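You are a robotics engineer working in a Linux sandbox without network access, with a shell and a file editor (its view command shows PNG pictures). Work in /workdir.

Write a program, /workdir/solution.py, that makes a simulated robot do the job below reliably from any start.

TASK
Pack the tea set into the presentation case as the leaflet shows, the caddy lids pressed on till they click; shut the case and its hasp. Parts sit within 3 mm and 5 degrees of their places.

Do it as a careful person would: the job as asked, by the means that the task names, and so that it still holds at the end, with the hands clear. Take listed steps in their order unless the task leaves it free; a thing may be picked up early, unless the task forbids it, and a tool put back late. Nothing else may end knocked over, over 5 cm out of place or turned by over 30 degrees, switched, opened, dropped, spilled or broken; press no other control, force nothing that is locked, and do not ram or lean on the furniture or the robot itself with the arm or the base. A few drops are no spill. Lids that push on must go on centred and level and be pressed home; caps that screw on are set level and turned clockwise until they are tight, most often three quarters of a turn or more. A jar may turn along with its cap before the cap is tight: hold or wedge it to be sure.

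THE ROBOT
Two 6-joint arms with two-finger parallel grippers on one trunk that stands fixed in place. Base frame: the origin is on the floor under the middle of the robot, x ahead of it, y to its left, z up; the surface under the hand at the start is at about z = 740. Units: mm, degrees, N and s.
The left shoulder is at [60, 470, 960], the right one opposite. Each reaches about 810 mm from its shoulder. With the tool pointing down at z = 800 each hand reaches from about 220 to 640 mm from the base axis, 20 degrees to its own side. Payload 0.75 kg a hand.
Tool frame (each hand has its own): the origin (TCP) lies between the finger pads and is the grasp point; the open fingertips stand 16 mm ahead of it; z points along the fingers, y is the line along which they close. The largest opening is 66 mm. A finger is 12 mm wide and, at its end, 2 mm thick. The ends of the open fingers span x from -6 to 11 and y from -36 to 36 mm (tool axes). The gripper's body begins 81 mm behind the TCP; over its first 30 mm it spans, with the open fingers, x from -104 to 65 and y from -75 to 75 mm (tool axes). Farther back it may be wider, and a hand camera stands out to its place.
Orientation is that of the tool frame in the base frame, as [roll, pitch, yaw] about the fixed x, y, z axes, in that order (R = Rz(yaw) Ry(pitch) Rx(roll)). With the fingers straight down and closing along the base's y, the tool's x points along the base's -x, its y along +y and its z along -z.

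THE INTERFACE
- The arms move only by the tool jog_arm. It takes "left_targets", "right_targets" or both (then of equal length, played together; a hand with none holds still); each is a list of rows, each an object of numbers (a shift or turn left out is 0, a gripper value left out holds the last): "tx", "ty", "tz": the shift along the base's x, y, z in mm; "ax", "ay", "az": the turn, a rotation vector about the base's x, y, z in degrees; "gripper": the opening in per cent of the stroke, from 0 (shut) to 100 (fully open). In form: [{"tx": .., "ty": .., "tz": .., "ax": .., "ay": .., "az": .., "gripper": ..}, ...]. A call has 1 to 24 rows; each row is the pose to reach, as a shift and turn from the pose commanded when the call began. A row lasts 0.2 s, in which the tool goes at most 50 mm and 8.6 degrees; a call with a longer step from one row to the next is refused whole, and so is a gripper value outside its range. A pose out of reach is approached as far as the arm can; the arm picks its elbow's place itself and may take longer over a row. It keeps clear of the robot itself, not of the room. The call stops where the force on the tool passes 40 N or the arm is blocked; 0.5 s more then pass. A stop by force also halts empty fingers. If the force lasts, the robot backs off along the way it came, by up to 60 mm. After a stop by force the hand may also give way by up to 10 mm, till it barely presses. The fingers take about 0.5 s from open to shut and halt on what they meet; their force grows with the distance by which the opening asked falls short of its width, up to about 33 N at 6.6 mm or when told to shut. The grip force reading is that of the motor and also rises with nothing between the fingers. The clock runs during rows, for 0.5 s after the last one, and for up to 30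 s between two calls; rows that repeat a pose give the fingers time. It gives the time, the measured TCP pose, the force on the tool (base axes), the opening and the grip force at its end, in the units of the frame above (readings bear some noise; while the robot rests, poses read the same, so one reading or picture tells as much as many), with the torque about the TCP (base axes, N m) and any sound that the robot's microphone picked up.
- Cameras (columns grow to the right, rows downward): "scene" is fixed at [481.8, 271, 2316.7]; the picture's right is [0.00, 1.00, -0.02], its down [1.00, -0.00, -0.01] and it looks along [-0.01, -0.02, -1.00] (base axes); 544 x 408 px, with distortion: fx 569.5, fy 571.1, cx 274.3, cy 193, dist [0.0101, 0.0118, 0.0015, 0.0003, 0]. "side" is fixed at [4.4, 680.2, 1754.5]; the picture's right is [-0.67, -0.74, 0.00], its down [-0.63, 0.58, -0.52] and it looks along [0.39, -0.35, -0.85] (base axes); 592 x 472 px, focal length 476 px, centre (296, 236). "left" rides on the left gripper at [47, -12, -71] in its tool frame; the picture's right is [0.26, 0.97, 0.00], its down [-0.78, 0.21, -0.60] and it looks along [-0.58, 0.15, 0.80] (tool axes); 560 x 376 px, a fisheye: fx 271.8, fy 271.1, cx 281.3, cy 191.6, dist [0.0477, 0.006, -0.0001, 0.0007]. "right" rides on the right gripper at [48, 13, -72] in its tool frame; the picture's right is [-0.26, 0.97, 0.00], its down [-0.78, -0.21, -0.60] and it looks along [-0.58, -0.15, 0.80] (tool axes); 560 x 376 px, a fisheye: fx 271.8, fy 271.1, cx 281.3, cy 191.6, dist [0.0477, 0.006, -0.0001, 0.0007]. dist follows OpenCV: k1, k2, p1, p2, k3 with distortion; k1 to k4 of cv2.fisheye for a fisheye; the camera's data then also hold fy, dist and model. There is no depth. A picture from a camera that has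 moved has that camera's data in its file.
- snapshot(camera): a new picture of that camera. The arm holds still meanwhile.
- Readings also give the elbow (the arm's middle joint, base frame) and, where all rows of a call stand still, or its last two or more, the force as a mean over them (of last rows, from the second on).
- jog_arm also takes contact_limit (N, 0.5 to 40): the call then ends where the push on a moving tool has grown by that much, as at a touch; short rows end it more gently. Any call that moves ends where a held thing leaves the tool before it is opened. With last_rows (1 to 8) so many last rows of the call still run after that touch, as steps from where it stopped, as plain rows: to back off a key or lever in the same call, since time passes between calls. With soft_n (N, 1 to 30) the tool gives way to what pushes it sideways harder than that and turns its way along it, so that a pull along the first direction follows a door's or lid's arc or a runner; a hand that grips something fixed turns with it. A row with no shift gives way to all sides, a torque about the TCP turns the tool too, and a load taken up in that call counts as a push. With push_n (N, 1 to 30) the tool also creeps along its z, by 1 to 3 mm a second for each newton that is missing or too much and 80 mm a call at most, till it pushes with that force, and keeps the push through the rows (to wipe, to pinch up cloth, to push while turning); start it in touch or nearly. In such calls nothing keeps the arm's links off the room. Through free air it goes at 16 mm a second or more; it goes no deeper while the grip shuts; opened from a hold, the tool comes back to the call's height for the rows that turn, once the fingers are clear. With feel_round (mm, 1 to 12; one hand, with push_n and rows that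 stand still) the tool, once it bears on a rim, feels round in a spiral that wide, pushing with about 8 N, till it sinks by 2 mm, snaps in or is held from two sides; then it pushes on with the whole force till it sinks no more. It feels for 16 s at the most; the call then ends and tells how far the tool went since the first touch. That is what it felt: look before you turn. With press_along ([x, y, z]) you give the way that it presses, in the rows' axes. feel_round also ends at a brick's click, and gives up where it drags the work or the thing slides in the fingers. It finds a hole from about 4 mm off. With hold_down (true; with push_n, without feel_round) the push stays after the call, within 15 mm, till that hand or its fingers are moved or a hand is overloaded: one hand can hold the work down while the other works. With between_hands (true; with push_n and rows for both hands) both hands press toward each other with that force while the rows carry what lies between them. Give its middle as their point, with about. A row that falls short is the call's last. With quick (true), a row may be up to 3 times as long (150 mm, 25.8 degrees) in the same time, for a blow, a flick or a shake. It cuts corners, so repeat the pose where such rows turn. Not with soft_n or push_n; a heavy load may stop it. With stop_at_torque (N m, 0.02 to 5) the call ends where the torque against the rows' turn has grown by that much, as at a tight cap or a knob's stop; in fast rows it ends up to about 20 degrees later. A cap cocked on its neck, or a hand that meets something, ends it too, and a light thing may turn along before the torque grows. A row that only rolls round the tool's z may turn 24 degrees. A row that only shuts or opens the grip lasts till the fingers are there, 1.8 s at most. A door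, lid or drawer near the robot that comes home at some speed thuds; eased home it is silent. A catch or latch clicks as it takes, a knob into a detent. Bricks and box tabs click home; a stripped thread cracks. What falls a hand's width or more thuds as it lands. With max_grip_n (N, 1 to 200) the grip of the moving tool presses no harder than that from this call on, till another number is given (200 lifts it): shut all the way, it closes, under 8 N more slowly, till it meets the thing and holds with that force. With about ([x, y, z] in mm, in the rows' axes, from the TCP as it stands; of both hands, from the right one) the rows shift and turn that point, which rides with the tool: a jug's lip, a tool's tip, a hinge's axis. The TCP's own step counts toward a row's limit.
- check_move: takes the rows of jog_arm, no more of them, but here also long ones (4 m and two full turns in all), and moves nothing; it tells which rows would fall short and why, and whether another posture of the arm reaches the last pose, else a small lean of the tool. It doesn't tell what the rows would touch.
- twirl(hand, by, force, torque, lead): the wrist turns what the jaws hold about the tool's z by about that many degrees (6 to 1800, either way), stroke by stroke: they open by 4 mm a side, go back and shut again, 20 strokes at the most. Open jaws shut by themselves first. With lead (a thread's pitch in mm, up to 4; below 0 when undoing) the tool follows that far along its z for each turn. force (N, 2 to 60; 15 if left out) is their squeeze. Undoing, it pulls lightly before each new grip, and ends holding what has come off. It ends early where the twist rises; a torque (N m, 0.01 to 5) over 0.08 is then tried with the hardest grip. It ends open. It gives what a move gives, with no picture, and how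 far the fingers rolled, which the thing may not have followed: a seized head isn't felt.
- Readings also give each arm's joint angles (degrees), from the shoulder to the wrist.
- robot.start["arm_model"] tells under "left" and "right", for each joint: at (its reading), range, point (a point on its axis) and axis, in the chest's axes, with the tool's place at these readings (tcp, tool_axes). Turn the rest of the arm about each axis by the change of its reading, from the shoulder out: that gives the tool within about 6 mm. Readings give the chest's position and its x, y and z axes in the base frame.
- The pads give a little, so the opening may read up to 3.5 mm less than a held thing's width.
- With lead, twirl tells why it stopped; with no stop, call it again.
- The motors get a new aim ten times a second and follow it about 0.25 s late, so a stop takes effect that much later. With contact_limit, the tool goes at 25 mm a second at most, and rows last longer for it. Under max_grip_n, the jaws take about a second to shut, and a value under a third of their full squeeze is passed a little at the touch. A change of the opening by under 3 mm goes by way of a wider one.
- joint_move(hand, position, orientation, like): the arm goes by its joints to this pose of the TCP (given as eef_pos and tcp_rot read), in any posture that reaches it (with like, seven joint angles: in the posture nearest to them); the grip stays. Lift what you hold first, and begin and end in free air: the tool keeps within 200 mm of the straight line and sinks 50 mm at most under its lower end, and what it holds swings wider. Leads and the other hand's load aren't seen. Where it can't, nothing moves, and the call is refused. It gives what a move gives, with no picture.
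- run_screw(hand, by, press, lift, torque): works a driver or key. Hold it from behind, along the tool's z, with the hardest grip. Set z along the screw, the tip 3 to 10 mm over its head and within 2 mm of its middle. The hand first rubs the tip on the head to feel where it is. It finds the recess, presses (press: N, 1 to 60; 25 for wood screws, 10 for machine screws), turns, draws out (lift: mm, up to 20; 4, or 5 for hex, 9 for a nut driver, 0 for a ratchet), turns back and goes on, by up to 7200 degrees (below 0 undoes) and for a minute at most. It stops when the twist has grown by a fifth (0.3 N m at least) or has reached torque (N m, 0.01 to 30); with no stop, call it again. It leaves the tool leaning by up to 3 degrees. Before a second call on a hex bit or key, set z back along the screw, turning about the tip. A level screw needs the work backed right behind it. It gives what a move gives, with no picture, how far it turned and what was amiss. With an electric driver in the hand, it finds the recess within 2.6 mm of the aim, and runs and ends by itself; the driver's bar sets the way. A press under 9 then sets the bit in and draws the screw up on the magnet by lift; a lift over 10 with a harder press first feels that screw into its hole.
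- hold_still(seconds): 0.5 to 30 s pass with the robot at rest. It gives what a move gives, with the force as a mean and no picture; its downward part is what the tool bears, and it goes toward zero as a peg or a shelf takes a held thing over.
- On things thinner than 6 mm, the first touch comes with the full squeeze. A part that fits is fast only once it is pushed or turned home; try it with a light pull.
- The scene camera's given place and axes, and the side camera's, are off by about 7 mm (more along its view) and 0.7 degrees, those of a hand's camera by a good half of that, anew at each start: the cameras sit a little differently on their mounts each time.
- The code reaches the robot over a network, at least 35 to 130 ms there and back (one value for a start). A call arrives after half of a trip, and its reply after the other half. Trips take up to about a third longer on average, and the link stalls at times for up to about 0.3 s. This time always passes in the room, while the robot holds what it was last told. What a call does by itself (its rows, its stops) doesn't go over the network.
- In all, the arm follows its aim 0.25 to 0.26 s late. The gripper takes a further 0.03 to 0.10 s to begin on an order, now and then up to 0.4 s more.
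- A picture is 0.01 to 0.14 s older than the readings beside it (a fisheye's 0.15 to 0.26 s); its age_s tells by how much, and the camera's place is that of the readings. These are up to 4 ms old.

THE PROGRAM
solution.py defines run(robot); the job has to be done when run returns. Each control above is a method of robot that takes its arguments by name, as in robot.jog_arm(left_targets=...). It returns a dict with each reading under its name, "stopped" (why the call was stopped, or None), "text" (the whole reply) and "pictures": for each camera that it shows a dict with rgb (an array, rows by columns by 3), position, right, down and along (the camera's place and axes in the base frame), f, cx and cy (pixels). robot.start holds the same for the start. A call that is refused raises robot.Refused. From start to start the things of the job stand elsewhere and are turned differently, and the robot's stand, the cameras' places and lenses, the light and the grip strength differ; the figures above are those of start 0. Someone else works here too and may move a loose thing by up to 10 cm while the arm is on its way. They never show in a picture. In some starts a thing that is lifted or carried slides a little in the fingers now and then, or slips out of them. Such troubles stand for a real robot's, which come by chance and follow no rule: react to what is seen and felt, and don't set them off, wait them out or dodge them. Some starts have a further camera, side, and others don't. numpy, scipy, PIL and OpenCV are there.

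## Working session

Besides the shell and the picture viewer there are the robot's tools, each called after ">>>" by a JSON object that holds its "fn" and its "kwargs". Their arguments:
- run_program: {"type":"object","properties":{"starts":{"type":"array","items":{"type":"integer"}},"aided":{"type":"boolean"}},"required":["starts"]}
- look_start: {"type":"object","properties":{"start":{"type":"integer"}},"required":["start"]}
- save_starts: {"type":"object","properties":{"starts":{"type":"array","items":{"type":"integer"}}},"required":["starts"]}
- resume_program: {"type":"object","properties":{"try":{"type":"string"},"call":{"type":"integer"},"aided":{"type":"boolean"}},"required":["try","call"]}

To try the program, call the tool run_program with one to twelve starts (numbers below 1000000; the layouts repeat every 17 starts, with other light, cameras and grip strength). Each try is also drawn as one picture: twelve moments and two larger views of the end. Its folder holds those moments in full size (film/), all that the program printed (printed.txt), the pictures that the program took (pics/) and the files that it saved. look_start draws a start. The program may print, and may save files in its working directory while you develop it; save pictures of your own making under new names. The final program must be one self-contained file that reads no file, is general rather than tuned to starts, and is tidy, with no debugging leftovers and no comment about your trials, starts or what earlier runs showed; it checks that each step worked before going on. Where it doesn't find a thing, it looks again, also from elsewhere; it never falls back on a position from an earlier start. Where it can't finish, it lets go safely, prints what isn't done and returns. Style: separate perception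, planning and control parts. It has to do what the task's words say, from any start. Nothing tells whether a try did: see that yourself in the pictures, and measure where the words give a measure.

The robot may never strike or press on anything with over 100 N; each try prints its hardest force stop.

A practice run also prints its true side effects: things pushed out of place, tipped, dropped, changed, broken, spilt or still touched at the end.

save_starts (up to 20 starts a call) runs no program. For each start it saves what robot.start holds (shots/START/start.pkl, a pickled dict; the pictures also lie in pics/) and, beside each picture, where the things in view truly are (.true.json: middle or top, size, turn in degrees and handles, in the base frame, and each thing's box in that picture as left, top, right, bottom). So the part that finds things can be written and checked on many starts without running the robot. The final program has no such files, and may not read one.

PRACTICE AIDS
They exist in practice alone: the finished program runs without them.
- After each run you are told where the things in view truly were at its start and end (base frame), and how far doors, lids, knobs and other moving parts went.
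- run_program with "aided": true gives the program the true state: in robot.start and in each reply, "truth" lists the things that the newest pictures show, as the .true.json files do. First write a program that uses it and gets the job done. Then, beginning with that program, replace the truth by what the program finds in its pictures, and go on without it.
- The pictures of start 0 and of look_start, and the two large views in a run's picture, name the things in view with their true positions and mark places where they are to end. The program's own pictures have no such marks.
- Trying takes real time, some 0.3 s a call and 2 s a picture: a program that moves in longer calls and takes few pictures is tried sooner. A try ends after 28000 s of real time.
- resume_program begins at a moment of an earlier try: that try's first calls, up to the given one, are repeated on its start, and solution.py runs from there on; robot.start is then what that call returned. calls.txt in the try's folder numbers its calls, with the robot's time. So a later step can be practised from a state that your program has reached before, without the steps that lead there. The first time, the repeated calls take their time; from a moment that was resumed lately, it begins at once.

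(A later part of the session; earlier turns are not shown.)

```bash
cd /workdir; cat src/j_find.py src/k_plan.py
```

```text
# ======================================================================
# Perception: finding the parts in several views
# ======================================================================

SHAPES_OF_MATERIAL = [((BROWN,), 0.5, (SAUCER,)), ((RED, RUST), 0.01, (RED_CADDY, RED_LID)),
                      ((GREEN, OLIVE), 0.01, (GREEN_CADDY, GREEN_LID)),
                      ((GREY, DARK), 0.5, (CUP, TEAPOT, PITCHER, INFUSER, SIEVE, POT_LID))]
SURE = 0.7
SLIDING = spread(2, 2, 0.02, 0.01, 0.01, 0.01)
LYING_FLAT, LYING_TILTED = spread(8, 8, 0.05, 0.02, 0.02, 10), spread(8, 8, 2, 6, 6, 10)


class Footprints:
    """What some views show just above the ground, in the cells of a grid."""
    cell = 3.0

    def __init__(self, world, views, low, high):
        self.world, self.views = world, views
        grid = np.stack(np.meshgrid(*(np.arange(a, b, self.cell) for a, b in zip(low, high)), [0.0], indexing='ij'), -1)
        self.shape, self.points = grid.shape[:2], grid.reshape(-1, 3)
        self.points[:, 2] = world.ground(self.points) + 7.0
        self.open = world.in_work_area(self.points)
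        self.pixels = [view.project(self.points) for view in views]
        self.labels = np.array([sample(view.labels, uv, DARK, cv2.INTER_NEAREST) for view, uv in zip(views, self.pixels)])
        distances = np.array([np.linalg.norm(self.points - view.eye, axis=1) for view in views])
        self.weights = np.float32(np.clip(330.0 / distances, 0, 1) ** 2 * (distances < 520.0))
        for view, weights in zip(views, self.weights):
            weights *= view.shows(self.points) & ~world.behind_case(view.eye, self.points, 4.0)
        self.inside_case = world.over_case(self.points, 4.0)
        clutter = np.uint8(~self.open | ~self.bare() & (self.weights.sum(0) > 0)).reshape(self.shape)
        wide = cv2.morphologyEx(np.pad(clutter, 40, 'edge'), cv2.MORPH_OPEN, cv2.getStructuringElement(cv2.MORPH_ELLIPSE, (39, 39)))
        self.open &= wide[40:-40, 40:-40].ravel() == 0
        for part in world.parts:
            self.explain(part)

    def explain(self, part):
        """Leaves out the pixels that show this part."""
        for view, pixels, weights in zip(self.views, self.pixels, self.weights):
            mask = np.zeros_like(view.hidden)
            for hull in part.hulls():
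                paint_hull(mask, view, hull)
            if mask.any():
                weights *= sample(grown(mask, 2), pixels, 0, cv2.INTER_NEAREST) == 0

    def share(self, kinds, cells=slice(None)):
        return np.sum(self.weights[:, cells] * among(self.labels[:, cells], kinds), 0)

    def bare(self):
        share = np.where(self.inside_case, self.share((LINING, BAMBOO, NAVY, BOARD, DARK)), self.share((TABLE, BOARD, BAMBOO)))
        return share > 0.3 * self.weights.sum(0)

    def spots(self):
        """Gives the middles of unexplained patches, the widest first, each with the shapes that its colours allow."""
        while True:
            total = self.weights.sum(0)
            taken = np.uint8(self.open & (total > 0.2) & ~self.bare()).reshape(self.shape)
            width = cv2.distanceTransform(np.pad(taken, 1), cv2.DIST_L2, 5)[1:-1, 1:-1] * self.cell
            if width.max() < 8.5:
                return
            spot = self.points[cv2.GaussianBlur(width, (0, 0), 1.0).argmax()]
            away = np.linalg.norm((self.points - spot)[:, :2], axis=1)
            near = (away < 25.0) & (taken.ravel() > 0)
            self.open &= away > max(width.max(), 15.0)
            yield spot, [shape for kinds, least, shapes in SHAPES_OF_MATERIAL for shape in shapes
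                         if self.share(kinds, near).sum() > least * total[near].sum()]

    def scoop(self):
        """The rough pose of the longish patch that is yellower than the boards, or None."""
        yellow = np.zeros(len(self.points))
        for view, pixels, labels, weights in zip(self.views, self.pixels, self.labels, self.weights):
            level = np.log(sample(view.image, pixels) + 3)
            yellow += weights * (level[:, 1] - level[:, 2]) * among(labels, (BOARD, BAMBOO, LINING))
        yellow = yellow / (self.weights.sum(0) + 1e-3) + 0.07 * (self.points[:, 2] < TABLE_Z + 10.0)
        yellow = np.float32(np.clip(yellow - 0.33, 0, 0.12) / 0.12 * (self.open & ~self.inside_case)).reshape(self.shape)
        offsets = self.cell * np.moveaxis(np.indices((49, 49)) - 24.0, 0, -1)
        best = (0.35, None)
        for yaw in range(0, 180, 5):
            beyond = np.max(np.abs(offsets @ turn_z(yaw)[:2, :2]) - vec(SCOOP.half_length, SCOOP.radius), -1)
            inner, outer = beyond < 0, (beyond > 3) & (beyond < 12)
            merit = cv2.filter2D(yellow, -1, np.float32(inner / inner.sum() - outer / outer.sum()),
                                 borderType=cv2.BORDER_CONSTANT)
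            if merit.max() > best[0]:
                best = (merit.max(), pose(self.points[merit.argmax()] - 7.0 * UP, turn_z(yaw)))
        return best[1]


def best_sights(world, views, spot, count, but=()):
    """The views that show the spot best, each with the pixels in which something may hide it."""
    around = spot + 25.0 * np.vstack([np.eye(3), -np.eye(3)[:2], 2 * UP])
    merits = [np.mean(view.shows(around) & ~world.behind_case(view.eye, around)) ** 2 * view.scale_at(spot)
              for view in views]
    return [(views[i], world.hidden_at(views[i], spot + 10.0 * UP, but))
            for i in np.argsort(merits)[::-1][:count] if merits[i] > 0.55 * max(merits)]


def resting_poses(world, shape, spot):
    """Ways in which the shape may rest with its middle over the spot, each with the information that it holds."""
    ring = Edges.circle(spot, 30.0, ANY_CHANGE, 24)
    levels = world.ground(ring.point)
    yaws = [0] if shape.round else range(0, 360, 15)

    def over_spot(R):
        return pose(spot - R @ shape.middle, R)

    for level in np.unique(levels):
        for tilt in shape.tilts:
            for yaw in range(0, 360, 30) if tilt % 180 else yaws:
                T = over_spot(turn_z(yaw) @ turn([0, tilt, 0]))
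                yield shifted(T, UP * (level - apply(T, shape.body)[:, 2].min())), LYING_TILTED if tilt % 180 else LYING_FLAT
    if np.ptp(levels):
        downhill = unit((levels.mean() - levels) @ ring.outward)
        for tilt in (12, 25):
            for yaw in yaws:
                R = turn(np.cross(UP, downhill) * tilt) @ turn_z(yaw)
                yield world.dropped(shape, over_spot(R)), LYING_TILTED


def scoop_rests(world, T):
    """Ways in which the scoop may rest about the pose T: level, or with one end on something higher."""
    level = pose(T[:3, 3], turn_z(heading(T[:3, 0])))
    poses = [world.dropped(SCOOP, level @ pose(R=turn([0, pitch, 0]))) for pitch in np.arange(-12, 12.1, 0.5)]
    lowest = min(poses, key=lambda T: T[2, 3])
    prior = LYING_FLAT if lowest[2, 2] > 0.9999 else spread(8, 8, 0.3, 0.5, 0.5, 10)
    return [(shifted(lowest, lowest[:3, 1] * side), prior) for side in (0.0, 2.5, -2.5)]


def contrast(shape, T, sights, shifts):
    """For each shift of the shape, roughly the share of its edges that the pictures have."""
    gain, count = np.zeros(len(shifts)), 8.0
    middle = apply(T, shape.middle)
    for view, hidden in sights:
        edges = shape.outline(apply(inverse(T), view.eye))[::2].placed(T)
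        uv, normals = view.trace(edges)
        uv = uv + (view.project(middle + shifts) - view.project(middle))[:, None]
        seen = sample(hidden, uv, 1, cv2.INTER_NEAREST) == 0
        step = normals * max(1.5, 1.8 * view.scale_at(middle))
        inner, outer = np.log(sample(view.image, np.stack([uv - step, uv + step])) + 10)
        sharp = np.clip(strength(outer - inner, edges.change) / 0.3, -0.5, 1.0)
        within = np.maximum(view.holds(uv - step, edges.inside), sharp * (edges.inside >= MIRROR))
        gain += np.sum(seen * np.where(edges.inside > 0, within - view.holds(uv + step, edges.inside), sharp), 1)
        count = count + seen.sum(1)
    return gain / count


def merit_of(shape, T, sights):
    """The share of the shape's edges that the pictures have, where each view may be a little off."""
    fits = [refine(shape.outline, [sight], T, SLIDING, (3, 2)) for sight in sights]
    return sum(fit.agreeing for fit in fits) / (sum(fit.visible for fit in fits) + 10.0)


def best_rest(shape, starts, sights):
    """The part that results from the most promising of some (pose, information) to start from."""
    parts = []
    for T, prior in starts:
        T = refine(shape.outline, sights, T, prior, (4, 3, 2)).T
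        parts.append(Part(shape, T, merit_of(shape, T, sights) + 0.04 * (T[2, 2] > 0.999)))
    return max(parts, key=lambda part: part.merit)


def identify(world, sights, spot, shapes):
    """For each shape that may lie at the spot, the part that best explains the views."""
    slant = np.mean([(view.eye - spot) / (view.eye - spot)[2] for view, _ in sights], 0) - UP
    grid = cube_grid(45.0, 2.5)
    grid = grid[grid[:, 2] == 0]
    parts, best_rough = {}, 0.0
    for upright in (True, False):
        guesses = {shape: [] for shape in shapes}
        for shape in shapes:
            reach = slant * 0.45 * shape.height
            along = np.clip(grid @ reach / (reach @ reach + 1e-6), -1, 1)
            shifts = grid[np.linalg.norm(grid - along[:, None] * reach, axis=1) < 13.0]
            for T, prior in resting_poses(world, shape, spot + 0.9 * reach):
                if upright == (T[2, 2] > 0.999):
                    merits = contrast(shape, T, sights[:3], shifts)
                    guesses[shape].append((merits.max(), shifted(T, shifts[merits.argmax()]), prior))
                    best_rough = max(best_rough, merits.max())
        for shape in shapes:
            starts = [guess[1:] for guess in sorted(guesses[shape], key=lambda guess: -guess[0])[:4]
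                      if guess[0] > max(best_rough - 0.22, 0.2)]
            if starts:
                if not shape.round:
                    starts[2:] = [(T @ pose(R=turn_z(180)), prior) for T, prior in starts[:2]]
                part = best_rest(shape, starts, sights)
                parts[shape] = max(part, parts.get(shape, part), key=lambda part: part.merit)
        if any(part.merit > SURE + 0.06 for part in parts.values()):
            break
    return parts


def find_parts(world, views, low, high):
    """The parts that the set still lacks, as far as the views show them between two corners; and doubtful spots."""
    footprints = Footprints(world, views, low, high)
    missing, spots = world.missing(), []
    for spot, shapes in footprints.spots():
        parts = identify(world, best_sights(world, views, spot, 4), spot, [shape for shape in shapes if shape in missing])
        spots.append((spot, parts))
        best = max(parts.values(), key=lambda part: part.merit, default=None)
        if best and best.merit > 0.45:
            footprints.explain(best)
    merits = np.array([[parts[shape].merit if shape in parts else 0.0 for shape in missing] for _, parts in spots])
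    found, doubtful = [], dict(enumerate(spot for spot, _ in spots))
    for i, k in zip(*linear_sum_assignment(merits.reshape(len(spots), len(missing)), maximize=True)):
        if merits[i, k] > 0.45:
            part = spots[i][1][missing[k]]
            found.append(part)
            if part.merit > max([SURE] + [other.merit + 0.04 for other in spots[i][1].values() if other is not part]):
                del doubtful[i]
    T = footprints.scoop() if SCOOP in missing else None
    if T is not None:
        found.append(best_rest(SCOOP, scoop_rests(world, T), best_sights(world, views, T[:3, 3], 3)))
    return found, list(doubtful.values())

# ======================================================================
# Planning: room for the arm, routes and viewpoints
# ======================================================================

FULL_GAP = 66.0
FAR = 40.0


class Trouble(Exception):
    """A step did not work out."""


def between(a, b, shift_step, turn_step):
    """Poses on the straight way from a to b, without a."""
    d = difference(b, a)
    count = max(1, math.ceil(max(norm(d[:3]) / shift_step, norm(d[3:]) / turn_step)))
    return [moved(a, d * i / count) for i in range(1, count + 1)]


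def room_of(points, radii, solids):
    """For each row of balls, the least distance to the solids, up to FAR."""
    room = np.full(points.shape[:-1], FAR)
    radii = np.broadcast_to(radii, room.shape)
    reach = FAR + radii.max()
    low, high = points.min(1) - reach, points.max(1) + reach
    for solid in solids:
        near = np.flatnonzero(np.all((low < solid.high) & (high > solid.low), 1))
        if len(near):
            room[near] = np.minimum(room[near], solid.distance(apply(solid.to_own, points[near])) - radii[near])
    return room.min(1)


def arm_room(linkage, poses, balls, solids):
    """The room that the arm, and the balls that ride with its tool, have at each pose; far below 0 out of reach."""
    poses = np.reshape(poses, (-1, 4, 4))
    angles, spare = linkage.solve(poses)
    room = np.full(len(poses), -1000.0)
    within = spare > 0
    if within.any():
        elbow, wrist = linkage.frames(angles[within])[:2]
        links = elbow[:, None] + np.linspace(0, 0.85, 6)[:, None] * (wrist - elbow)[:, None]
        hand = balls[:, :3] @ np.swapaxes(poses[within, :3, :3], 1, 2) + poses[within, None, :3, 3]
        room[within] = np.minimum(room_of(links, 45.0, solids), room_of(hand, balls[:, 3], solids))
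    return room


def swing(linkage, a, b):
    """Poses from a to b, without a, as the joints turn evenly."""
    begin, end = linkage.solve(np.array([a, b]))[0]
    count = max(1, math.ceil(max(norm(a[:3, 3] - b[:3, 3]) / 25.0, np.abs(end - begin).max() / 6.0)))
    return list(linkage.tool(np.linspace(begin, end, count + 1)[1:]))


def raised(linkage, T, level, pull):
    """The pose lifted to the level and drawn toward the shoulder, by more where it would be out of reach."""
    inward = -bearing(linkage.azimuth(T[:3, 3]))
    for more in range(0, 200, 15):
        via = shifted(T, UP * max(level - T[2, 3], 0.0) + inward * (pull + more))
        if linkage.solve(via)[1] > 0.5:
            return via
    return T


def plan_route(linkage, start, goal, balls, solids, margin=12.0):
    """The lowest way between two poses that keeps the margin, or as much of it as its ends allow; or None."""
    end_room = arm_room(linkage, [start, goal], balls, solids)
    if end_room[1] < -100:
        return None
    end_room[0] = max(end_room[0], -100)
    lowest = min(start[2, 3], goal[2, 3])
    options = [(lift, pulls) for lift in (0, 20, 45, 70, 100, 140, 190, 250, 310)
               for pulls in ((0, 0), (70, 70), (0, 110), (110, 0), (160, 160))]
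    for lift, pulls in sorted(options, key=lambda option: option[0] + 0.6 * sum(option[1])):
        first, second = (raised(linkage, T, lowest + lift, pull) if lift or pull else T
                         for T, pull in zip((start, goal), pulls))
        legs = [between(start, first, 15.0, 6.0), swing(linkage, first, second), between(second, goal, 15.0, 6.0)]
        poses = np.array([T for leg in legs for T in leg])
        from_ends = np.array([np.linalg.norm(poses[:, :3, 3] - T[:3, 3], axis=1) for T in (start, goal)])
        needed = np.minimum(margin, np.min(end_room[:, None] + 0.15 * from_ends, 0) - 1.0)
        room = arm_room(linkage, poses, balls, solids)
        if end_room[0] <= -100:
            room[from_ends[0] < 20.0] = FAR
        if np.all(room > np.maximum(needed, -50.0)):
            return [first] * (2 if first is not start else 0) + legs[1] + [second, goal] * (second is not goal)
    return None


def sight_quality(world, blank, cameras, points):
    """How well each camera pose shows each point (0 to 1); blank is a view that tells which pixels are hidden."""
    eyes = cameras[:, :3, 3]
    offsets = points - eyes[:, None]
    distance = np.linalg.norm(offsets, axis=-1)
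    free = sample(blank.inset, blank.lens.project(offsets @ cameras[:, :3, :3]), 0.0)
    quality = np.clip(free * distance / blank.lens.f[0] / 35.0, 0, 1) * np.clip(330.0 / distance, 0, 1) ** 2
    quality *= np.clip((-offsets[..., 2] / distance - 0.5) / 0.2, 0, 1)
    return quality * ~world.behind_case(eyes, points)


def viewpoints(linkage, heights):
    """Poses of the tool from which its camera looks down at the table."""
    poses = [pose(linkage.shoulder * vec(1, 1, 0) + distance * bearing(azimuth) + height * UP,
                  tool_axes(azimuth, lean, roll))
             for distance, lean in ((240, -8), (310, 0), (380, 0), (450, 0), (520, 5), (590, 15))
             for azimuth in range(-75, 76, 10) for height in heights for roll in (0, -55, 55)]
    return np.array([T for T in poses if T[0, 3] > 220])
```

```bash
cd /workdir; cat src/l_grasp.py src/m_control.py src/n_rig.py; cat exp/rec.py; cat build; ls exp
```

```text
# ======================================================================
# Planning: grasps, and the legs by which a part gets to its place
# ======================================================================

HOVER, OPEN_PLAY, RELEASE_PLAY = 62.0, 14.0, 7.0


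def ring_grasps(shape, leans):
    """The tool's poses in the part's frame, by lean and by azimuth; the fingers close across the part's axis."""
    height, depth = shape.grip
    pad = pose(-vec(PAD_X, 0.0, depth))
    return np.array([[pose(height * UP, tool_axes(azimuth, lean)) @ pad for azimuth in shape.azimuths] for lean in leans])


def backed_off(poses, distance):
    return poses @ pose([0.0, 0.0, -distance])


def facing(shape, T, linkage):
    """The same pose, but a round part is turned about its axis to face the way it leans, or away from the shoulder."""
    if not shape.round:
        return T
    way = -UP if 0.98 > abs(T[2, 2]) else bearing(linkage.azimuth(T[:3, 3]))
    return T @ pose(R=turn_z(heading(way @ T[:3, :3])))


def pose_merits(linkage, poses, gap, ground, others, dip):
    """How good each pose is for taking or leaving a part, coming along the tool's axis; -inf where it will not do.

    The fingers may reach so far (dip) into the ground.
    """
    shape, poses = poses.shape[:-2], poses.reshape(-1, 4, 4)
    angles, spare = linkage.solve(poses)
    merits = np.full(len(poses), -np.inf)
    keep = np.flatnonzero((spare > 4.0) & (poses[:, 2, 2] < -0.45))
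    balls = hand_balls(gap)
    tips = balls[:, 2] > 10.0
    depth, room = np.zeros(len(poses)), np.full(len(poses), FAR)
    depth[keep] = np.minimum(arm_room(linkage, poses[keep], balls[tips], ground), 0.0)
    keep = keep[depth[keep] > -dip]
    for distance, solids, where in ((dip, ground, ~tips), (0.0, others, slice(None)), (18.0, others, slice(None)),
                                    (40.0, others, slice(None)), (HOVER, ground + others, slice(None))):
        clear = arm_room(linkage, backed_off(poses[keep], distance), balls[where], solids)
        room[keep] = np.minimum(room[keep], clear + 8.0 * (solids is ground))
        keep = keep[clear > (0.0 if solids is ground else 1.5)]
    lean = np.degrees(np.arccos(np.clip(-poses[:, 2, 2], -1, 1)))
    merits[keep] = (np.minimum(room, 12.0) + 1.5 * depth - 0.12 * lean - 0.002 * lean ** 2 + 0.25 * np.minimum(spare, 22.0)
                    - 0.012 * np.abs(angles[:, 5]))[keep]
    return merits.reshape(shape)


class Target:
    """Where a part is to be set down; entry is how far below the rim that it has to pass it then stands."""

    def __init__(self, T, entry=0.0, final=False):
        self.T, self.entry, self.final = T, entry, final

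    def poses(self, shape, linkage):
        """The target's pose, in each of the turns about the upright that will do."""
        if self.T[2, 2] < 0.5 or (self.final and not shape.round):
            turns = [0.0, 180.0] if shape is SCOOP else [0.0]
        else:
            turns = np.arange(0, 360, 15.0) + linkage.azimuth(self.T[:3, 3]) - heading(self.T[:3, 0])
        return np.array([turned_about(self.T, self.T[:3, 3], turn_z(angle)) for angle in turns])


class Leg:
    """One carry: the arm, its grasp, and where the part is set down."""

    def __init__(self, merit, arm, grasp, target):
        self.merit, self.arm, self.grasp, self.target = merit, arm, grasp, target


class LegPlanner:
    """Finds carries for one part among the others."""

    def __init__(self, rig, part):
        self.rig, self.world, self.part, self.shape = rig, rig.world, part, part.shape
        self.ground = rig.world.grounds()
        self.others = {arm: rig.world.obstacles([part]) + [rig.parked_hand(rig.other(arm))] for arm in rig.arms}
        self.leans = np.arange(-100, 101, 10) if part.tilt > 35 else np.arange(-50, 51, 10)
        self.grasps = ring_grasps(self.shape, self.leans)
        self.known = {}

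    def pick_merits(self, arm, T):
        key = arm, T.tobytes()
            gap = min(self.shape.width + OPEN_PLAY, FULL_GAP)
            poses = facing(self.shape, T, arm.linkage) @ self.grasps
            self.known[key] = pose_merits(arm.linkage, poses, gap, self.ground, self.others[arm], 1.0)

    def place_merits(self, arm, target, grasps):
        """Merits and poses of the tool, for each of the target's turns and each grasp."""
        poses = target.poses(self.shape, arm.linkage)[:, None] @ grasps
        others = [solid for solid in self.others[arm] if solid.distance(apply(solid.to_own, target.T[:3, 3])) > 1.0]
        gap = min(self.shape.width + RELEASE_PLAY, FULL_GAP)
        return pose_merits(arm.linkage, poses, gap, self.ground, others, 5.0), poses

    def leg(self, T, target):
        """The best single carry from the pose T to the target, or None."""
        best = None
        for arm in self.rig.arms:
            if max(arm.linkage.distance(T[:3, 3]), arm.linkage.distance(target.T[:3, 3])) > 775.0:
                continue
            picks = self.pick_merits(arm, T)
            usable = np.isfinite(picks)
            merits = np.full(picks.shape, -np.inf)
            if self.shape.round and target.T[2, 2] > 0.999:
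                rows = usable.any(1)
                if rows.any():
                    merits[rows] = picks[rows] + self.place_merits(arm, target, self.grasps[rows, 0])[0].max(0)[:, None]
            elif usable.any():
                merits[usable] = picks[usable] + self.place_merits(arm, target, self.grasps[usable])[0].max(0)
            merits -= 0.08 * np.abs(self.leans)[:, None] * (T[2, 2] > 0.8)
            merit = merits.max() + 2.0 * (not self.rig.is_parked(arm))
            if merit > (best.merit if best else -np.inf):
                grasp = self.grasps[np.unravel_index(merits.argmax(), merits.shape)]
                best = Leg(merit, arm, inverse(T) @ facing(self.shape, T, arm.linkage) @ grasp, target)
        return best

    def free_spots(self, cost, count, keep_out=None):
        """Level spots with room around them, the cheapest first and some way apart."""
        world, radius = self.world, self.shape.span
        points = world.middle + np.stack(np.meshgrid(np.arange(-176, 260, 8.0), np.arange(-520, 520, 12.0), [0.0]), -1).reshape(-1, 3)
        points[:, 2] = world.ground(points)
        ring = Edges.circle(np.zeros(3), radius + 4.0, ANY_CHANGE, 8).point
        around = points[:, None] + ring
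        level = np.all(world.ground(around) == points[:, 2:], 1) & world.in_work_area(around).all(1)
        points = points[level & ~world.over_case(points)]
        column = points[:, None] + UP * vec(6, 20, 40, 70)[:, None]
        room = room_of(column, radius, world.obstacles([self.part]) + world.case_solids())
        costs = cost(points) - 2.0 * np.minimum(room, 30.0)
        costs[room < 8.0] = np.inf
        if keep_out is not None:
            costs[keep_out(points, radius)] = np.inf
        spots = []
        while len(spots) < count and np.isfinite(costs.min()):
            spots.append(points[costs.argmin()])
            costs[np.linalg.norm(points - spots[-1], axis=1) < 55.0] = np.inf
        return spots

    def resting(self, spot, tilt, yaw=0.0):
        T = pose(spot, turn_z(yaw) @ turn([0.0, tilt, 0.0]))
        if tilt > 45:
            T = shifted(T, (spot - apply(T, self.shape.middle)) * vec(1, 1, 0))
        return Target(self.world.dropped(self.shape, T))

    def plan(self, target):
        """The first leg of the best way to the target: straight there, or by way of a free spot."""
        T = self.part.T
        direct = self.leg(T, target)
        if direct and direct.merit > 8.0:
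            return direct
        ways = [(direct.merit + 8.0, direct)] if direct else []
        linkages = [arm.linkage for arm in self.rig.arms]
        ends = [min(linkages, key=lambda linkage: linkage.distance(point[:3, 3])).shoulder for point in (T, target.T)]

        def stretch(points):
            return np.max([np.abs(np.linalg.norm((points - end)[:, :2], axis=1) - 400.0) for end in ends], 0)

        spots = self.free_spots(stretch, 6)
        for spot in spots:
            for yaw in [0] if self.shape.round else range(0, 360, 45):
                relay = self.resting(spot, 0.0, yaw)
                first, second = self.leg(T, relay), self.leg(relay.T, target)
                if first and second:
                    ways.append((min(first.merit, second.merit), first))
            if max([way[0] for way in ways], default=0.0) > 20.0:
                break
        if ways:
            return max(ways, key=lambda way: way[0])[1]
        return self.fetch()

    def fetch(self, keep_out=None):
        """A leg that takes the part to where its arm works best: upright if that can be, else lying handily."""
        T = self.part.T
        linkage = min((arm.linkage for arm in self.rig.arms), key=lambda linkage: linkage.distance(T[:3, 3]))
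        spots = self.free_spots(lambda points: np.abs(np.linalg.norm((points - linkage.shoulder)[:, :2], axis=1) - 420.0)
                                + 0.2 * np.linalg.norm(points - T[:3, 3], axis=1), 5, keep_out)
        lying = [tilt for tilt in self.shape.tilts if tilt % 180]
        for tilt in [0.0] + [18.0] * (self.part.tilt > 35) + lying[:self.part.tilt > 35]:
            legs = []
            for spot in spots:
                for turned in (0.0, 180.0, 90.0, -90.0) if tilt > 45 else (0.0,):
                    relay = self.resting(spot, tilt, linkage.azimuth(spot) + turned)
                    first = self.leg(T, relay)
                    if first and tilt > 45:
                        second = self.leg(relay.T, self.resting(spot, 18.0))
                        first.merit = min(first.merit, second.merit if second else -100.0)
                    legs += [first] if first else []
            if legs:
                return max(legs, key=lambda leg: leg.merit)
        raise Trouble('no way is found to take the %s' % self.shape.name)

# ======================================================================
# Control: moving a soft arm accurately
# ======================================================================

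ROW_KEYS = ('tx', 'ty', 'tz', 'ax', 'ay', 'az')


class Arm:
    """Takes a tool to true poses. Each joint trails its command by a bias, and by a dead band against its motion."""

    DEAD_BAND = vec(0.16, 0.76, 0.42, 0.12, 0.18, 0.14)

    def __init__(self, robot, side, calibration):
        self.robot, self.side, self.calibration = robot, side, calibration
        self.linkage = calibration.linkages[side]
        self.command = read_pose(robot.start, side)
        self.bias = np.zeros(6)
        self.take(robot.start)

    def take(self, reading):
        self.angles = self.linkage.solve(read_pose(reading, self.side))[0]
        self.gap = reading[self.side + '_finger_gap']
        self.force = np.array(reading[self.side + '_force'], float)
        self.calibration.travel(self.side, self.angles)

    @property
    def pose(self):
        return self.calibration.tool(self.side, self.angles)

    def send(self, commands, **options):
        """Plays commanded poses; gap sets the fingers' opening (mm) from the first row on."""
        gap = options.pop('gap', None)
        extra = {} if gap is None else {'gripper': float(np.clip(100.0 * gap / FULL_GAP, 0.0, 100.0))}
        commands = [T for a, b in zip([self.command] + commands, commands) for T in between(a, b, 48.0, 8.3)]
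        for first in range(0, len(commands), 24):
            chunk = commands[first:first + 24]
            rows = [dict(zip(ROW_KEYS, difference(T, self.command).tolist()), **extra) for T in chunk]
            reply = self.robot.jog_arm(**{self.side + '_targets': rows}, **options)
            self.take(reply)
            self.command = read_pose(reply, self.side) if reply['stopped'] else chunk[-1]
            if reply['stopped']:
                break
        return reply

    def follow(self, path, pace=(36.0, 7.0), free=True, rest=1, **options):
        """Moves through true poses. Only a free move, which touches nothing, tells of the joints' bias."""
        path = [T for a, b in zip([self.pose] + list(path), path) for T in between(a, b, *pace)]
        goals = self.calibration.angles_for(self.side, np.array(path))[0]
        begin, lead, leads = self.angles, np.zeros(6), []
        for step in np.diff(np.vstack([begin, goals]), axis=0):
            lead = np.clip(lead + 14.0 * step * self.DEAD_BAND, -self.DEAD_BAND, self.DEAD_BAND)
            leads.append(lead)
        aims = np.clip(goals + self.bias + leads, self.linkage.limits[:, 0] + 0.2, self.linkage.limits[:, 1] - 0.2)
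        commands = list(self.linkage.tool(aims))
        reply = self.send(commands + commands[-1:] * rest, **options)
        if free and not reply['stopped']:
            lag = aims[-1] - self.angles
            slid = (np.abs(lead) > 0.95 * self.DEAD_BAND) & (np.abs(self.angles - begin) > 0.06)
            seen = np.where(slid, lag - lead, np.clip(self.bias, lag - self.DEAD_BAND, lag + self.DEAD_BAND))
            self.bias += (seen - self.bias) * (0.85 if norm(self.angles - begin) > 15.0 else 0.5)
        return reply

    def miss(self, T, point=(0.0, 0.0, 0.0)):
        """How far a point of the tool is from where it is with the tool at T."""
        return apply(self.pose, point) - apply(T, point)

    def settle(self, T, tolerance, point=(0.0, 0.0, 0.0), tries=4):
        """Corrects the pose till the point is within the tolerance, or twice that in height."""
        for _ in range(tries):
            if norm(self.miss(T, point) * vec(1, 1, 0.5)) < tolerance:
                break
            self.follow([T], rest=2)
        return norm(self.miss(T, point) * vec(1, 1, 0.5))

    def set_gap(self, gap, **options):
        return self.send([self.command] * 3, gap=gap, **options)


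class Rig:
    """Both arms, with their cameras, in the world."""

    def __init__(self, robot):
        self.robot = robot
        self.calibration = Calibration(robot.start, {side: Linkage(robot.start, side) for side in SIDES})
        self.world = World(self.calibration)
        self.eyes = Eyes(robot, self.world)
        self.arms = [Arm(robot, side, self.calibration) for side in SIDES]

    def other(self, arm):
        return self.arms[arm is self.arms[0]]

    def parking_pose(self, arm):
        y = self.world.middle[1]
        point = vec(330.0, max(y + 380.0, 430.0) if arm.side == 'left' else max(y - 480.0, -470.0), 960.0)
        return pose(point, tool_axes(arm.linkage.azimuth(point)))

    def parked_hand(self, arm):
        return block(*HAND_BOUNDS, self.parking_pose(arm))

    def solids_for(self, arm, but=()):
        """All that the arm has to keep clear of, the other hand as it is parked included."""
        return self.world.solids(but) + [self.parked_hand(self.other(arm))]

    def is_parked(self, arm):
        return norm(arm.miss(self.parking_pose(arm))) < 30.0

    def park(self, arm):
        if not self.is_parked(arm):
            idle = block(*HAND_BOUNDS, self.other(arm).pose)
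            self._go(arm, self.parking_pose(arm), hand_balls(FULL_GAP), self.world.solids() + [idle], gap=FULL_GAP)

    def travel(self, arm, goal, **options):
        """Takes the empty hand to a pose, after the other one has made way."""
        self.park(self.other(arm))
        self._go(arm, goal, hand_balls(max(arm.gap, options.get('gap', 0.0))), self.solids_for(arm), **options)

    def _go(self, arm, goal, balls, solids, **options):
        for margin in (12.0, 5.0):
            route = plan_route(arm.linkage, arm.pose, goal, balls, solids, margin)
            if route is not None:
                stopped = arm.follow(route, rest=2, **options)['stopped']
                if stopped:
                    raise Trouble('the %s arm was stopped on its way: %s' % (arm.side, stopped))
                return
        raise Trouble('the %s arm finds no free way' % arm.side)

    def get_bearings(self):
        """Moves the hands aside and finds the case and the boards; gives the view from above."""
        if not self.world.survey_from_above(self.eyes.overhead(self.robot.start['pictures']['scene'])):
            raise Trouble('the case or a board is not in sight')
        for arm in self.arms:
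            self.park(arm)
        return self.eyes.find_landmarks()

    def survey(self, points, need, heights=(930.0, 1000.0), most=16):
        """Takes views till each point has been shown as well as it needs; gives the views."""
        options = []
        for arm in self.arms:
            poses = viewpoints(arm.linkage, heights)
            poses = poses[arm_room(arm.linkage, poses, hand_balls(FULL_GAP), self.solids_for(arm)) > 25.0]
            cameras = poses @ self.calibration.mount(arm.side)
            qualities = [sight_quality(self.world, self.eyes.blank[arm.side], cameras[i:i + 100], points)
                         for i in range(0, len(poses), 100)]
            options += [(arm, T, quality) for T, quality in zip(poses, np.concatenate(qualities))]
        qualities = np.array([option[2] for option in options])
        places = np.array([option[1][:3, 3] for option in options])
        chosen, need, enough = [], np.array(need, float), 0.015 * np.sum(need)
        while len(chosen) < most:
            gains = np.minimum(qualities, need) @ np.minimum(need, 1.5)
            if gains.max() < enough:
                break
            best = gains.argmax()
            chosen.append(options[best][:2])
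            need = np.maximum(need - qualities[best], 0.0)
            nearby = np.linalg.norm(places - places[best], axis=1) < 90.0
            qualities[nearby] *= np.where(qualities[best] > 0.2, 0.2, 1.0)
        views = []
        for arm in sorted(self.arms, key=self.is_parked):
            poses = [T for owner, T in chosen if owner is arm]
            while poses:
                nearest = np.argmin([norm((arm.linkage.solve(T)[0] - arm.angles) * vec(2, 2, 2, 1, 1, 0.5)) for T in poses])
                self.travel(arm, poses.pop(nearest), gap=FULL_GAP)
                views.append(self.eyes.look(arm))
        for view in views:
            self.eyes.relocate(view)
        return views

    def busy_points(self, view):
        """Points of the work area that an overhead view does not show to be bare."""
        chart = Chart(view, TABLE_Z + 15.0)
        busy = np.uint8(~among(chart.labels, (TABLE, BOARD)))
        busy = cv2.dilate(cv2.morphologyEx(busy, cv2.MORPH_OPEN, np.ones((3, 3))), np.ones((5, 5)))
        points = chart.points[::5, ::5][busy[::5, ::5] > 0]
        return points[self.world.in_work_area(points) & ~self.world.over_case(points, 15.0)]

# ---------------- development wrapper (not part of the final program)
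import pickle as _pickle
np.set_printoptions(suppress=True, precision=1, linewidth=200)
_LOGF = open('log.txt', 'w')
def say(*a):
    print(*a, file=_LOGF, flush=True)
class Recorder:
    def __init__(s, robot):
        s._r = robot; s.start = robot.start; s.Refused = robot.Refused; s.n = 0; s.last = robot.start
        s._f = open('calls.pkl', 'wb'); s._put('start', {}, robot.start)
    def _put(s, name, kw, o):
        o = dict(o)
        if o.get('pictures'):
            o['pictures'] = {c: dict(p, rgb=cv2.imencode('.png', np.asarray(p['rgb'])[..., :3], [cv2.IMWRITE_PNG_COMPRESSION, 1])[1].tobytes()) for c, p in o['pictures'].items()}
        _pickle.dump((name, kw, o), s._f); s._f.flush()
    def __getattr__(s, name):
        f = getattr(s._r, name)
        def call(**kw):
            o = f(**kw); s.n += 1; s._put(name, kw, o); s.last = o
            extra = {k: v for k, v in o.items() if not k.startswith(('left_', 'right_', 'chest')) and k not in ('text', 'pictures', 'truth', 'time_s') and 'allow a turn' not in k and v}
            if extra: say('   call', s.n, name, extra)
            return o
        return call
    def note(s, kind, **k):
        _pickle.dump(('note', dict(k, kind=kind, n=s.n), {}), s._f); s._f.flush()
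#!/bin/bash
cd /workdir; cat src/*.py "$@" > solution.py; python3 -m py_compile solution.py && wc -l solution.py
cal0.py
cal1.py
cal_004_start10.pkl
cal_004_start13.pkl
cal_004_start14.pkl
cal_004_start3.pkl
cal_004_start4.pkl
cal_004_start9.pkl
cal_005_start0.pkl
cal_005_start16.pkl
cal_005_start4.pkl
cal_005_start5.pkl
cal_005_start7.pkl
cal_005_start8.pkl
casefit0.py
col0.py
col1.py
col2.py
col3.py
dbg.py
e1.py
e2.py
e3.py
e4.py
e5.py
e6.py
e7.py
e8.py
fing0.py
fing1.py
fp.py
joint0.py
joint1.py
joint2.py
joint3.py
joint4.py
kin0.py
mk.py
mount0.py
parts0.pkl
parts1.pkl
parts10.pkl
parts11.pkl
parts12.pkl
parts13.pkl
parts14.pkl
parts15.pkl
parts16.pkl
parts2.pkl
parts3.pkl
parts4.pkl
parts5.pkl
parts6.pkl
parts7.pkl
parts8.pkl
parts9.pkl
prof0.py
rec.py
sc0.py
simple.py
sv0.pkl
sv1.pkl
sv10.pkl
sv11.pkl
sv12.pkl
sv13.pkl
sv14.pkl
sv15.pkl
sv16.pkl
sv2.pkl
sv3.pkl
sv4.pkl
sv5.pkl
sv6.pkl
sv7.pkl
sv8.pkl
sv9.pkl
t.py
tp0.py
tri.py
tri2.py
v1.py
v2.py
v3.py
```

```bash
cd /workdir; cat dev.py exp/mk.py exp/e8.py exp/dbg.py sol.py ed.py; cat exp/fp.py; ls runs; ls start0 start0/pics
```

```text
import sys,glob,json,pickle,os
def load_src(*names):
    g={}
    for n in names or sorted(glob.glob('/workdir/src/*.py')):
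        exec(compile(open(n).read(),n,'exec'),g)
    return g
def shot(i): return pickle.load(open(f'/workdir/shots/{i}/start.pkl','rb'))
def shot_truth(i):
    d={}
    for f in glob.glob(f'/workdir/shots/{i}/pics/*.true.json'):
        for t in json.load(open(f))['things']: d[(t['name'],tuple(t['centre']))]=t
    return list(d.values())
import numpy as np, cv2
np.set_printoptions(suppress=True,precision=2,linewidth=200)
def log_of(run): return pickle.load(open(f'/workdir/runs/{run}/log.pkl','rb'))
def ortho(g,pic,T,F,xr,yr,z,s=3):
    xs=np.arange(xr[0],xr[1],1/s); ys=np.arange(yr[1],yr[0],-1/s)
    X,Y=np.meshgrid(xs,ys); P=np.stack([X,Y,0*X+z],-1)
    uv=g['Lens'](pic).project(g['apply'](g['inverse'](T)@F,P)).astype(np.float32)
    return cv2.remap(np.ascontiguousarray(pic['rgb'][...,::-1]),uv[...,0],uv[...,1],cv2.INTER_CUBIC)
def grid(im,xr,yr,s,step=20,col=(255,255,255)):
    o=im.copy()
    for x in range(int(np.ceil(xr[0]/step))*step,int(xr[1]),step):
        u=int(round((x-xr[0])*s)); cv2.line(o,(u,0),(u,o.shape[0]),col,1); cv2.putText(im,str(x),(u+1,10),0,0.35,(0,255,255))
    for y in range(int(np.ceil(yr[0]/step))*step,int(yr[1]),step):
        v=int(round((yr[1]-y)*s)); cv2.line(o,(0,v),(o.shape[1],v),col,1); cv2.putText(im,str(y),(1,v-1),0,0.35,(0,255,255))
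    return cv2.addWeighted(im,0.8,o,0.2,0)
PAL=np.array([[0,0,0],[70,100,60],[200,200,200],[120,170,220],[0,220,255],[0,120,140],[30,70,160],[60,0,255],[0,90,255],[0,255,0],[0,150,90],[160,30,30],[255,150,60]],np.uint8)
def cal_of(g,run):
    D=pickle.load(open(f'/workdir/exp/cal_{run}.pkl','rb'))
    for r in D['views']:
        r['view']=g['View'](r['pic'],r['T'],r['G']); r['view'].hidden=r['hidden']
    return D
def gaze(g,v,p,half,n=240,up=(0,0,1)):
    "pinhole crop looking at p; returns image and projector"
    z=g['unit'](p-v.eye); x=np.cross(z,up); x=g['unit'](x if np.linalg.norm(x)>.05 else np.cross(z,[1,0,0])); y=np.cross(z,x); d=np.linalg.norm(p-v.eye)
    s=(np.arange(n)+.5)/n*2*half-half; P=p+s[None,:,None]*x+s[:,None,None]*y
    uv=v.project(P).astype(np.float32); im=cv2.remap(np.ascontiguousarray(v.raw[...,::-1]),uv[...,0],uv[...,1],cv2.INTER_CUBIC)
    def pr(Q):
        q=Q-v.eye; q=q*(d/(q@z))[...,None]; return np.stack([(q@x+half)/2/half*n-.5,(q@y+half)/2/half*n-.5],-1)
    return im,pr
def calls_of(run,decode=True):
    f=open(run if '/' in run else f'/workdir/runs/{run}/calls.pkl','rb')
    while True:
        try: name,kw,o=pickle.load(f)
        except (EOFError,pickle.UnpicklingError): return
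        if decode:
            for p in (o.get('pictures') or {}).values(): p['rgb']=cv2.imdecode(np.frombuffer(p['rgb'],np.uint8),1)
        yield name,kw,o
class Replay:
    class Refused(Exception): pass
    def __init__(s,run):
        s.it=(c for c in calls_of(run) if c[0]!='note'); s.start=next(s.it)[2]; s.n=0; s.last=s.start
    def note(s,*a,**k): pass
    def __getattr__(s,name):
        def call(**kw):
            n,k,o=next(s.it); s.n+=1; s.last=o
            assert n==name,(s.n,n,name)
            return o
        return call
def draw(v,items,s=2.0,gain=1.2):
    "items: (points,colour)"
    im=cv2.resize(np.uint8(np.clip(v.image[...,::-1]*gain,0,255)),None,fx=s,fy=s,interpolation=cv2.INTER_CUBIC)
    for P,c in items:
        if len(P):
            for u in (v.project(P)+.5)*s-.5:
                if np.all(np.abs(u)<5000): cv2.circle(im,(int(round(u[0])),int(round(u[1]))),1,c,-1)
    return im
def crop(v,p,half=50,n=200,parts=(),hidden=None,labels=False,gain=1.15):
    import sol
    g=vars(sol); z=sol.unit(p-v.eye); x=np.cross(z,(0,0,1.)); x=sol.unit(x if np.linalg.norm(x)>.05 else np.cross(z,[1,0,0])); y=np.cross(z,x); d=np.linalg.norm(p-v.eye)
    s=(np.arange(n)+.5)/n*2*half-half; uv=v.project(p+s[None,:,None]*x+s[:,None,None]*y).astype(np.float32)
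    im=cv2.remap(PAL[v.labels],uv[...,0],uv[...,1],cv2.INTER_NEAREST) if labels else np.uint8(np.clip(cv2.remap(np.ascontiguousarray(v.raw[...,::-1]),uv[...,0],uv[...,1],cv2.INTER_CUBIC)*gain,0,255))
    if hidden is not None: im[(cv2.remap(hidden,uv[...,0],uv[...,1],cv2.INTER_NEAREST)>0)&(np.indices((n,n)).sum(0)%6==0)]=(255,0,255)
    for part in parts:
        Q=part if isinstance(part,np.ndarray) else sol.apply(part.T,part.shape.outline(sol.apply(sol.inverse(part.T),v.eye)).point)
        q=Q-v.eye; q=q*(d/(q@z))[...,None]
        for u in np.stack([(q@x+half)/2/half*n-.5,(q@y+half)/2/half*n-.5],-1): cv2.circle(im,(int(round(u[0]*4)),int(round(u[1]*4))),3,(0,0,255),-1,cv2.LINE_AA,2)
    return im
from dev import *
from sol import *
RUNS={int(os.path.basename(r).split('start')[1]):os.path.basename(r) for r in glob.glob('/workdir/runs/01[123]_start*')}
def truth_of(run):
    d={}
    for n,k,o in calls_of(run,False):
        for t in o.get('truth') or []: d[(t['name'],tuple(t['centre']))]=t
    return list(d.values())
def load(i):
    D=pickle.load(open(f'/workdir/exp/sv{i}.pkl','rb'))
    for v in D['views']+[D['top']]:
        v.image=cv2.GaussianBlur(v.raw.astype(np.float32),(0,0),0.6)*np.float32(v.gains); v.labels=materials(v.image)
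    return D
class Fake:
    def __init__(s,start): s.start=start
    def snapshot(s,**k): return s.o
if __name__=='__main__':
  for i in range(17):
    it=(c for c in calls_of(RUNS[i]) if c[0]!='note'); robot=Fake(next(it)[2]); rig=Rig(robot); views=[]
    rig.world.survey_from_above(rig.eyes.overhead(robot.start['pictures']['scene']))
    for n,k,o in it:
        robot.o=o
        if n=='jog_arm': rig.arms['right_targets' in k].take(o)
        elif k['camera']=='scene': top=rig.eyes.find_landmarks()
        else: views.append(rig.eyes.look(rig.arms[k['camera']=='right']))
    a=[v.astray for v in views if v.astray]
    for v in views: rig.eyes.relocate(v)
    if a: print('astray',a)
    top.place(rig.calibration.mount('scene'))
    print(i,len(views),' '.join('%d/%d'%tuple(np.sum(list(v.support.values()),0)) if v.support else '-' for v in views))
    for v in views+[top]:
        v.gains=(v.image/np.maximum(cv2.GaussianBlur(v.raw.astype(np.float32),(0,0),0.6),1e-6))[200,280]; del v.image, v.labels
    pickle.dump(dict(world=rig.world,views=views,top=top,truth=truth_of(RUNS[i])),open(f'exp/sv{i}.pkl','wb'))

def run(robot):
    robot = Recorder(robot); t0 = time.process_time()
    rig = Rig(robot); top = rig.get_bearings(); pts = rig.busy_points(top); say(len(pts), time.process_time() - t0)
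    views = rig.survey(pts, np.full(len(pts), 2.0))
    for v in views: say(v.tool[:3, 3], {k: np.round(x).tolist() for k, x in v.support.items()})
    say(time.process_time() - t0)
from mk import *
from mont import mont
S={s.name:s for s in TEA_SET}
def show(shape,T,v,h,half=40,n=200,slide=True):
    if slide: T=refine(shape.outline,[(v,h)],T,SLIDING,(4,3,2)).T
    p=apply(T,shape.middle); e=shape.outline(apply(inverse(T),v.eye)).placed(T); m=v.match(e,2,h); P=e.point[m.visible]; miss=m.misses(v,P)
    im=crop(v,p,half,n,(),h); _,pr=gaze(vars(sys.modules['sol']),v,p,half,n)
    for u,f,d in zip(pr(P),m.found,miss): cv2.circle(im,(int(u[0]*4),int(u[1]*4)),4,(0,0,255) if not f else (0,255,0) if abs(d)<.7 else (255,100,0) if d>0 else (0,220,255),-1,cv2.LINE_AA,2)
    cv2.putText(im,'%.2f s%.2f'%(np.sum(m.found*np.exp(-.5*(miss/.9)**2))/max(len(P),1),v.scale_at(p)),(2,12),0,.4,(255,255,255)); return im
if __name__=='__main__':
  ims=[]
  for a in sys.argv[1:]:
    i,n,x,y,z=a.split(','); D=load(int(i)); W=D['world']; sh=[s for s in TEA_SET if s.name.startswith(n)][0]
    c=[t for t in D['truth'] if 'case' in t['name']][0]; t=min(D['truth'],key=lambda t:norm(np.array(t['centre'][:2])-(float(x),float(y))))
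    T=pose(vec(float(x),float(y),float(z))+(W.case[:3,3]-c['centre'])*(1,1,0),turn_z(t['yaw'])); s=best_sights(W,D['views'],T[:3,3],4)
    T=refine(sh.outline,s,T,LYING_FLAT,(6,4,3,2)).T
    row=[show(sh,T,v,h,60 if n=='teapot' else 40) for v,h in s]; ims+=row+[row[0]*0]*(4-len(row))
  mont(ims,'v/a.png',8,1)
import glob as _glob
for _n in sorted(_glob.glob('/workdir/src/*.py')):
    exec(compile(open(_n).read(), _n, 'exec'), globals())
def sub(f,a,b):
    f='/workdir/'+f; s=open(f).read(); assert s.count(a)==1,(f,a,s.count(a)); open(f,'w').write(s.replace(a,b))
def cut(f,a,b,new=''):
    "replace from marker a up to (not including) marker b (None: end of file)"
    f='/workdir/'+f; s=open(f).read(); assert s.count(a)==1,(f,a,s.count(a)); i=s.index(a); j=len(s) if b is None else s.index(b,i+1); open(f,'w').write(s[:i]+new+s[j:])
def add(f,t): open('/workdir/'+f,'a').write(t)
from mk import *
NAMES={'bamboo saucer':'saucer','flowered cup':'cup','tea sieve':'sieve'}
def align(W,truth):
    A=np.array([t['centre'] for t in truth if 'case' not in t['name']]); B=np.array([min((p.middle for p in W.parts),key=lambda m:norm(m-a)) for a in A]); k=np.linalg.norm(A-B,axis=1)<20; A,B=A[k],B[k]
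    a,b=A-A.mean(0),B-B.mean(0); R=turn_z(math.degrees(math.atan2(np.sum(b[:,0]*a[:,1]-b[:,1]*a[:,0]),np.sum(a[:,:2]*b[:,:2])))); return pose((A.mean(0)-R@B.mean(0))*(1,1,0),R)
def check(i,W,truth,verbose=True):
    M=align(W,truth); out=[]
    for t in truth:
        if 'case' in t['name']: continue
        n=NAMES.get(t['name'],t['name']); p=min(W.parts,key=lambda p:norm(apply(M,p.middle)-t['centre'])); e=apply(M,p.middle)-t['centre']
        if p.shape.name!=n or norm(e)>20: out.append(f"MISS {n} {t['centre']} tilt {t['tilt']} got {p.shape.name} {p.merit:.2f}"); continue
        if abs(e[2])>3 or norm(e)>4 or abs(p.tilt-t['tilt'])>5 or p.merit<.6 or (n=='teapot' and abs(wrap(heading(p.T[:3,0])-t['yaw']))>6): out.append(f"{n} e{np.round(e)} tilt {p.tilt:.0f}/{t['tilt']} m {p.merit:.2f}"+(f" yaw {heading(p.T[:3,0]):.0f}/{t['yaw']}" if n=='teapot' else ''))
    print(i,len(W.parts),[s.name for s in W.missing()],'; '.join(out),flush=True)
if __name__=='__main__':
  for i in map(int,sys.argv[1:]):
    D=load(i); W=D['world']; t0=time.process_time()
    W.parts,doubt=find_parts(W,D['views'],W.middle[:2]+(-230,-600),W.middle[:2]+(400,580))
    print('%.0fs'%(time.process_time()-t0),[(int(d[0]-W.middle[0]),int(d[1]-W.middle[1])) for d in doubt if min(norm(p.middle-d) for p in W.parts)>45],end=' '); check(i,W,D['truth'])
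    pickle.dump([(p.shape.name,p.T) for p in W.parts],open(f'exp/parts{i}.pkl','wb'))
002_start3
003_start0
004_start10
004_start13
004_start14
004_start3
004_start4
004_start9
005_start0
005_start16
005_start4
005_start5
005_start7
005_start8
006_start12
006_start5
007_start13
007_start14
008_start14
008_start3
009_start3
010_start10
011_start0
011_start16
012_start1
012_start2
012_start3
012_start4
012_start5
012_start6
012_start7
012_start8
013_start10
013_start11
013_start12
013_start13
013_start14
013_start15
013_start9
start0:
pics

start0/pics:
000_left.json
000_left.png
000_right.json
000_right.png
000_scene.json
000_scene.png
000_side.json
000_side.png
```

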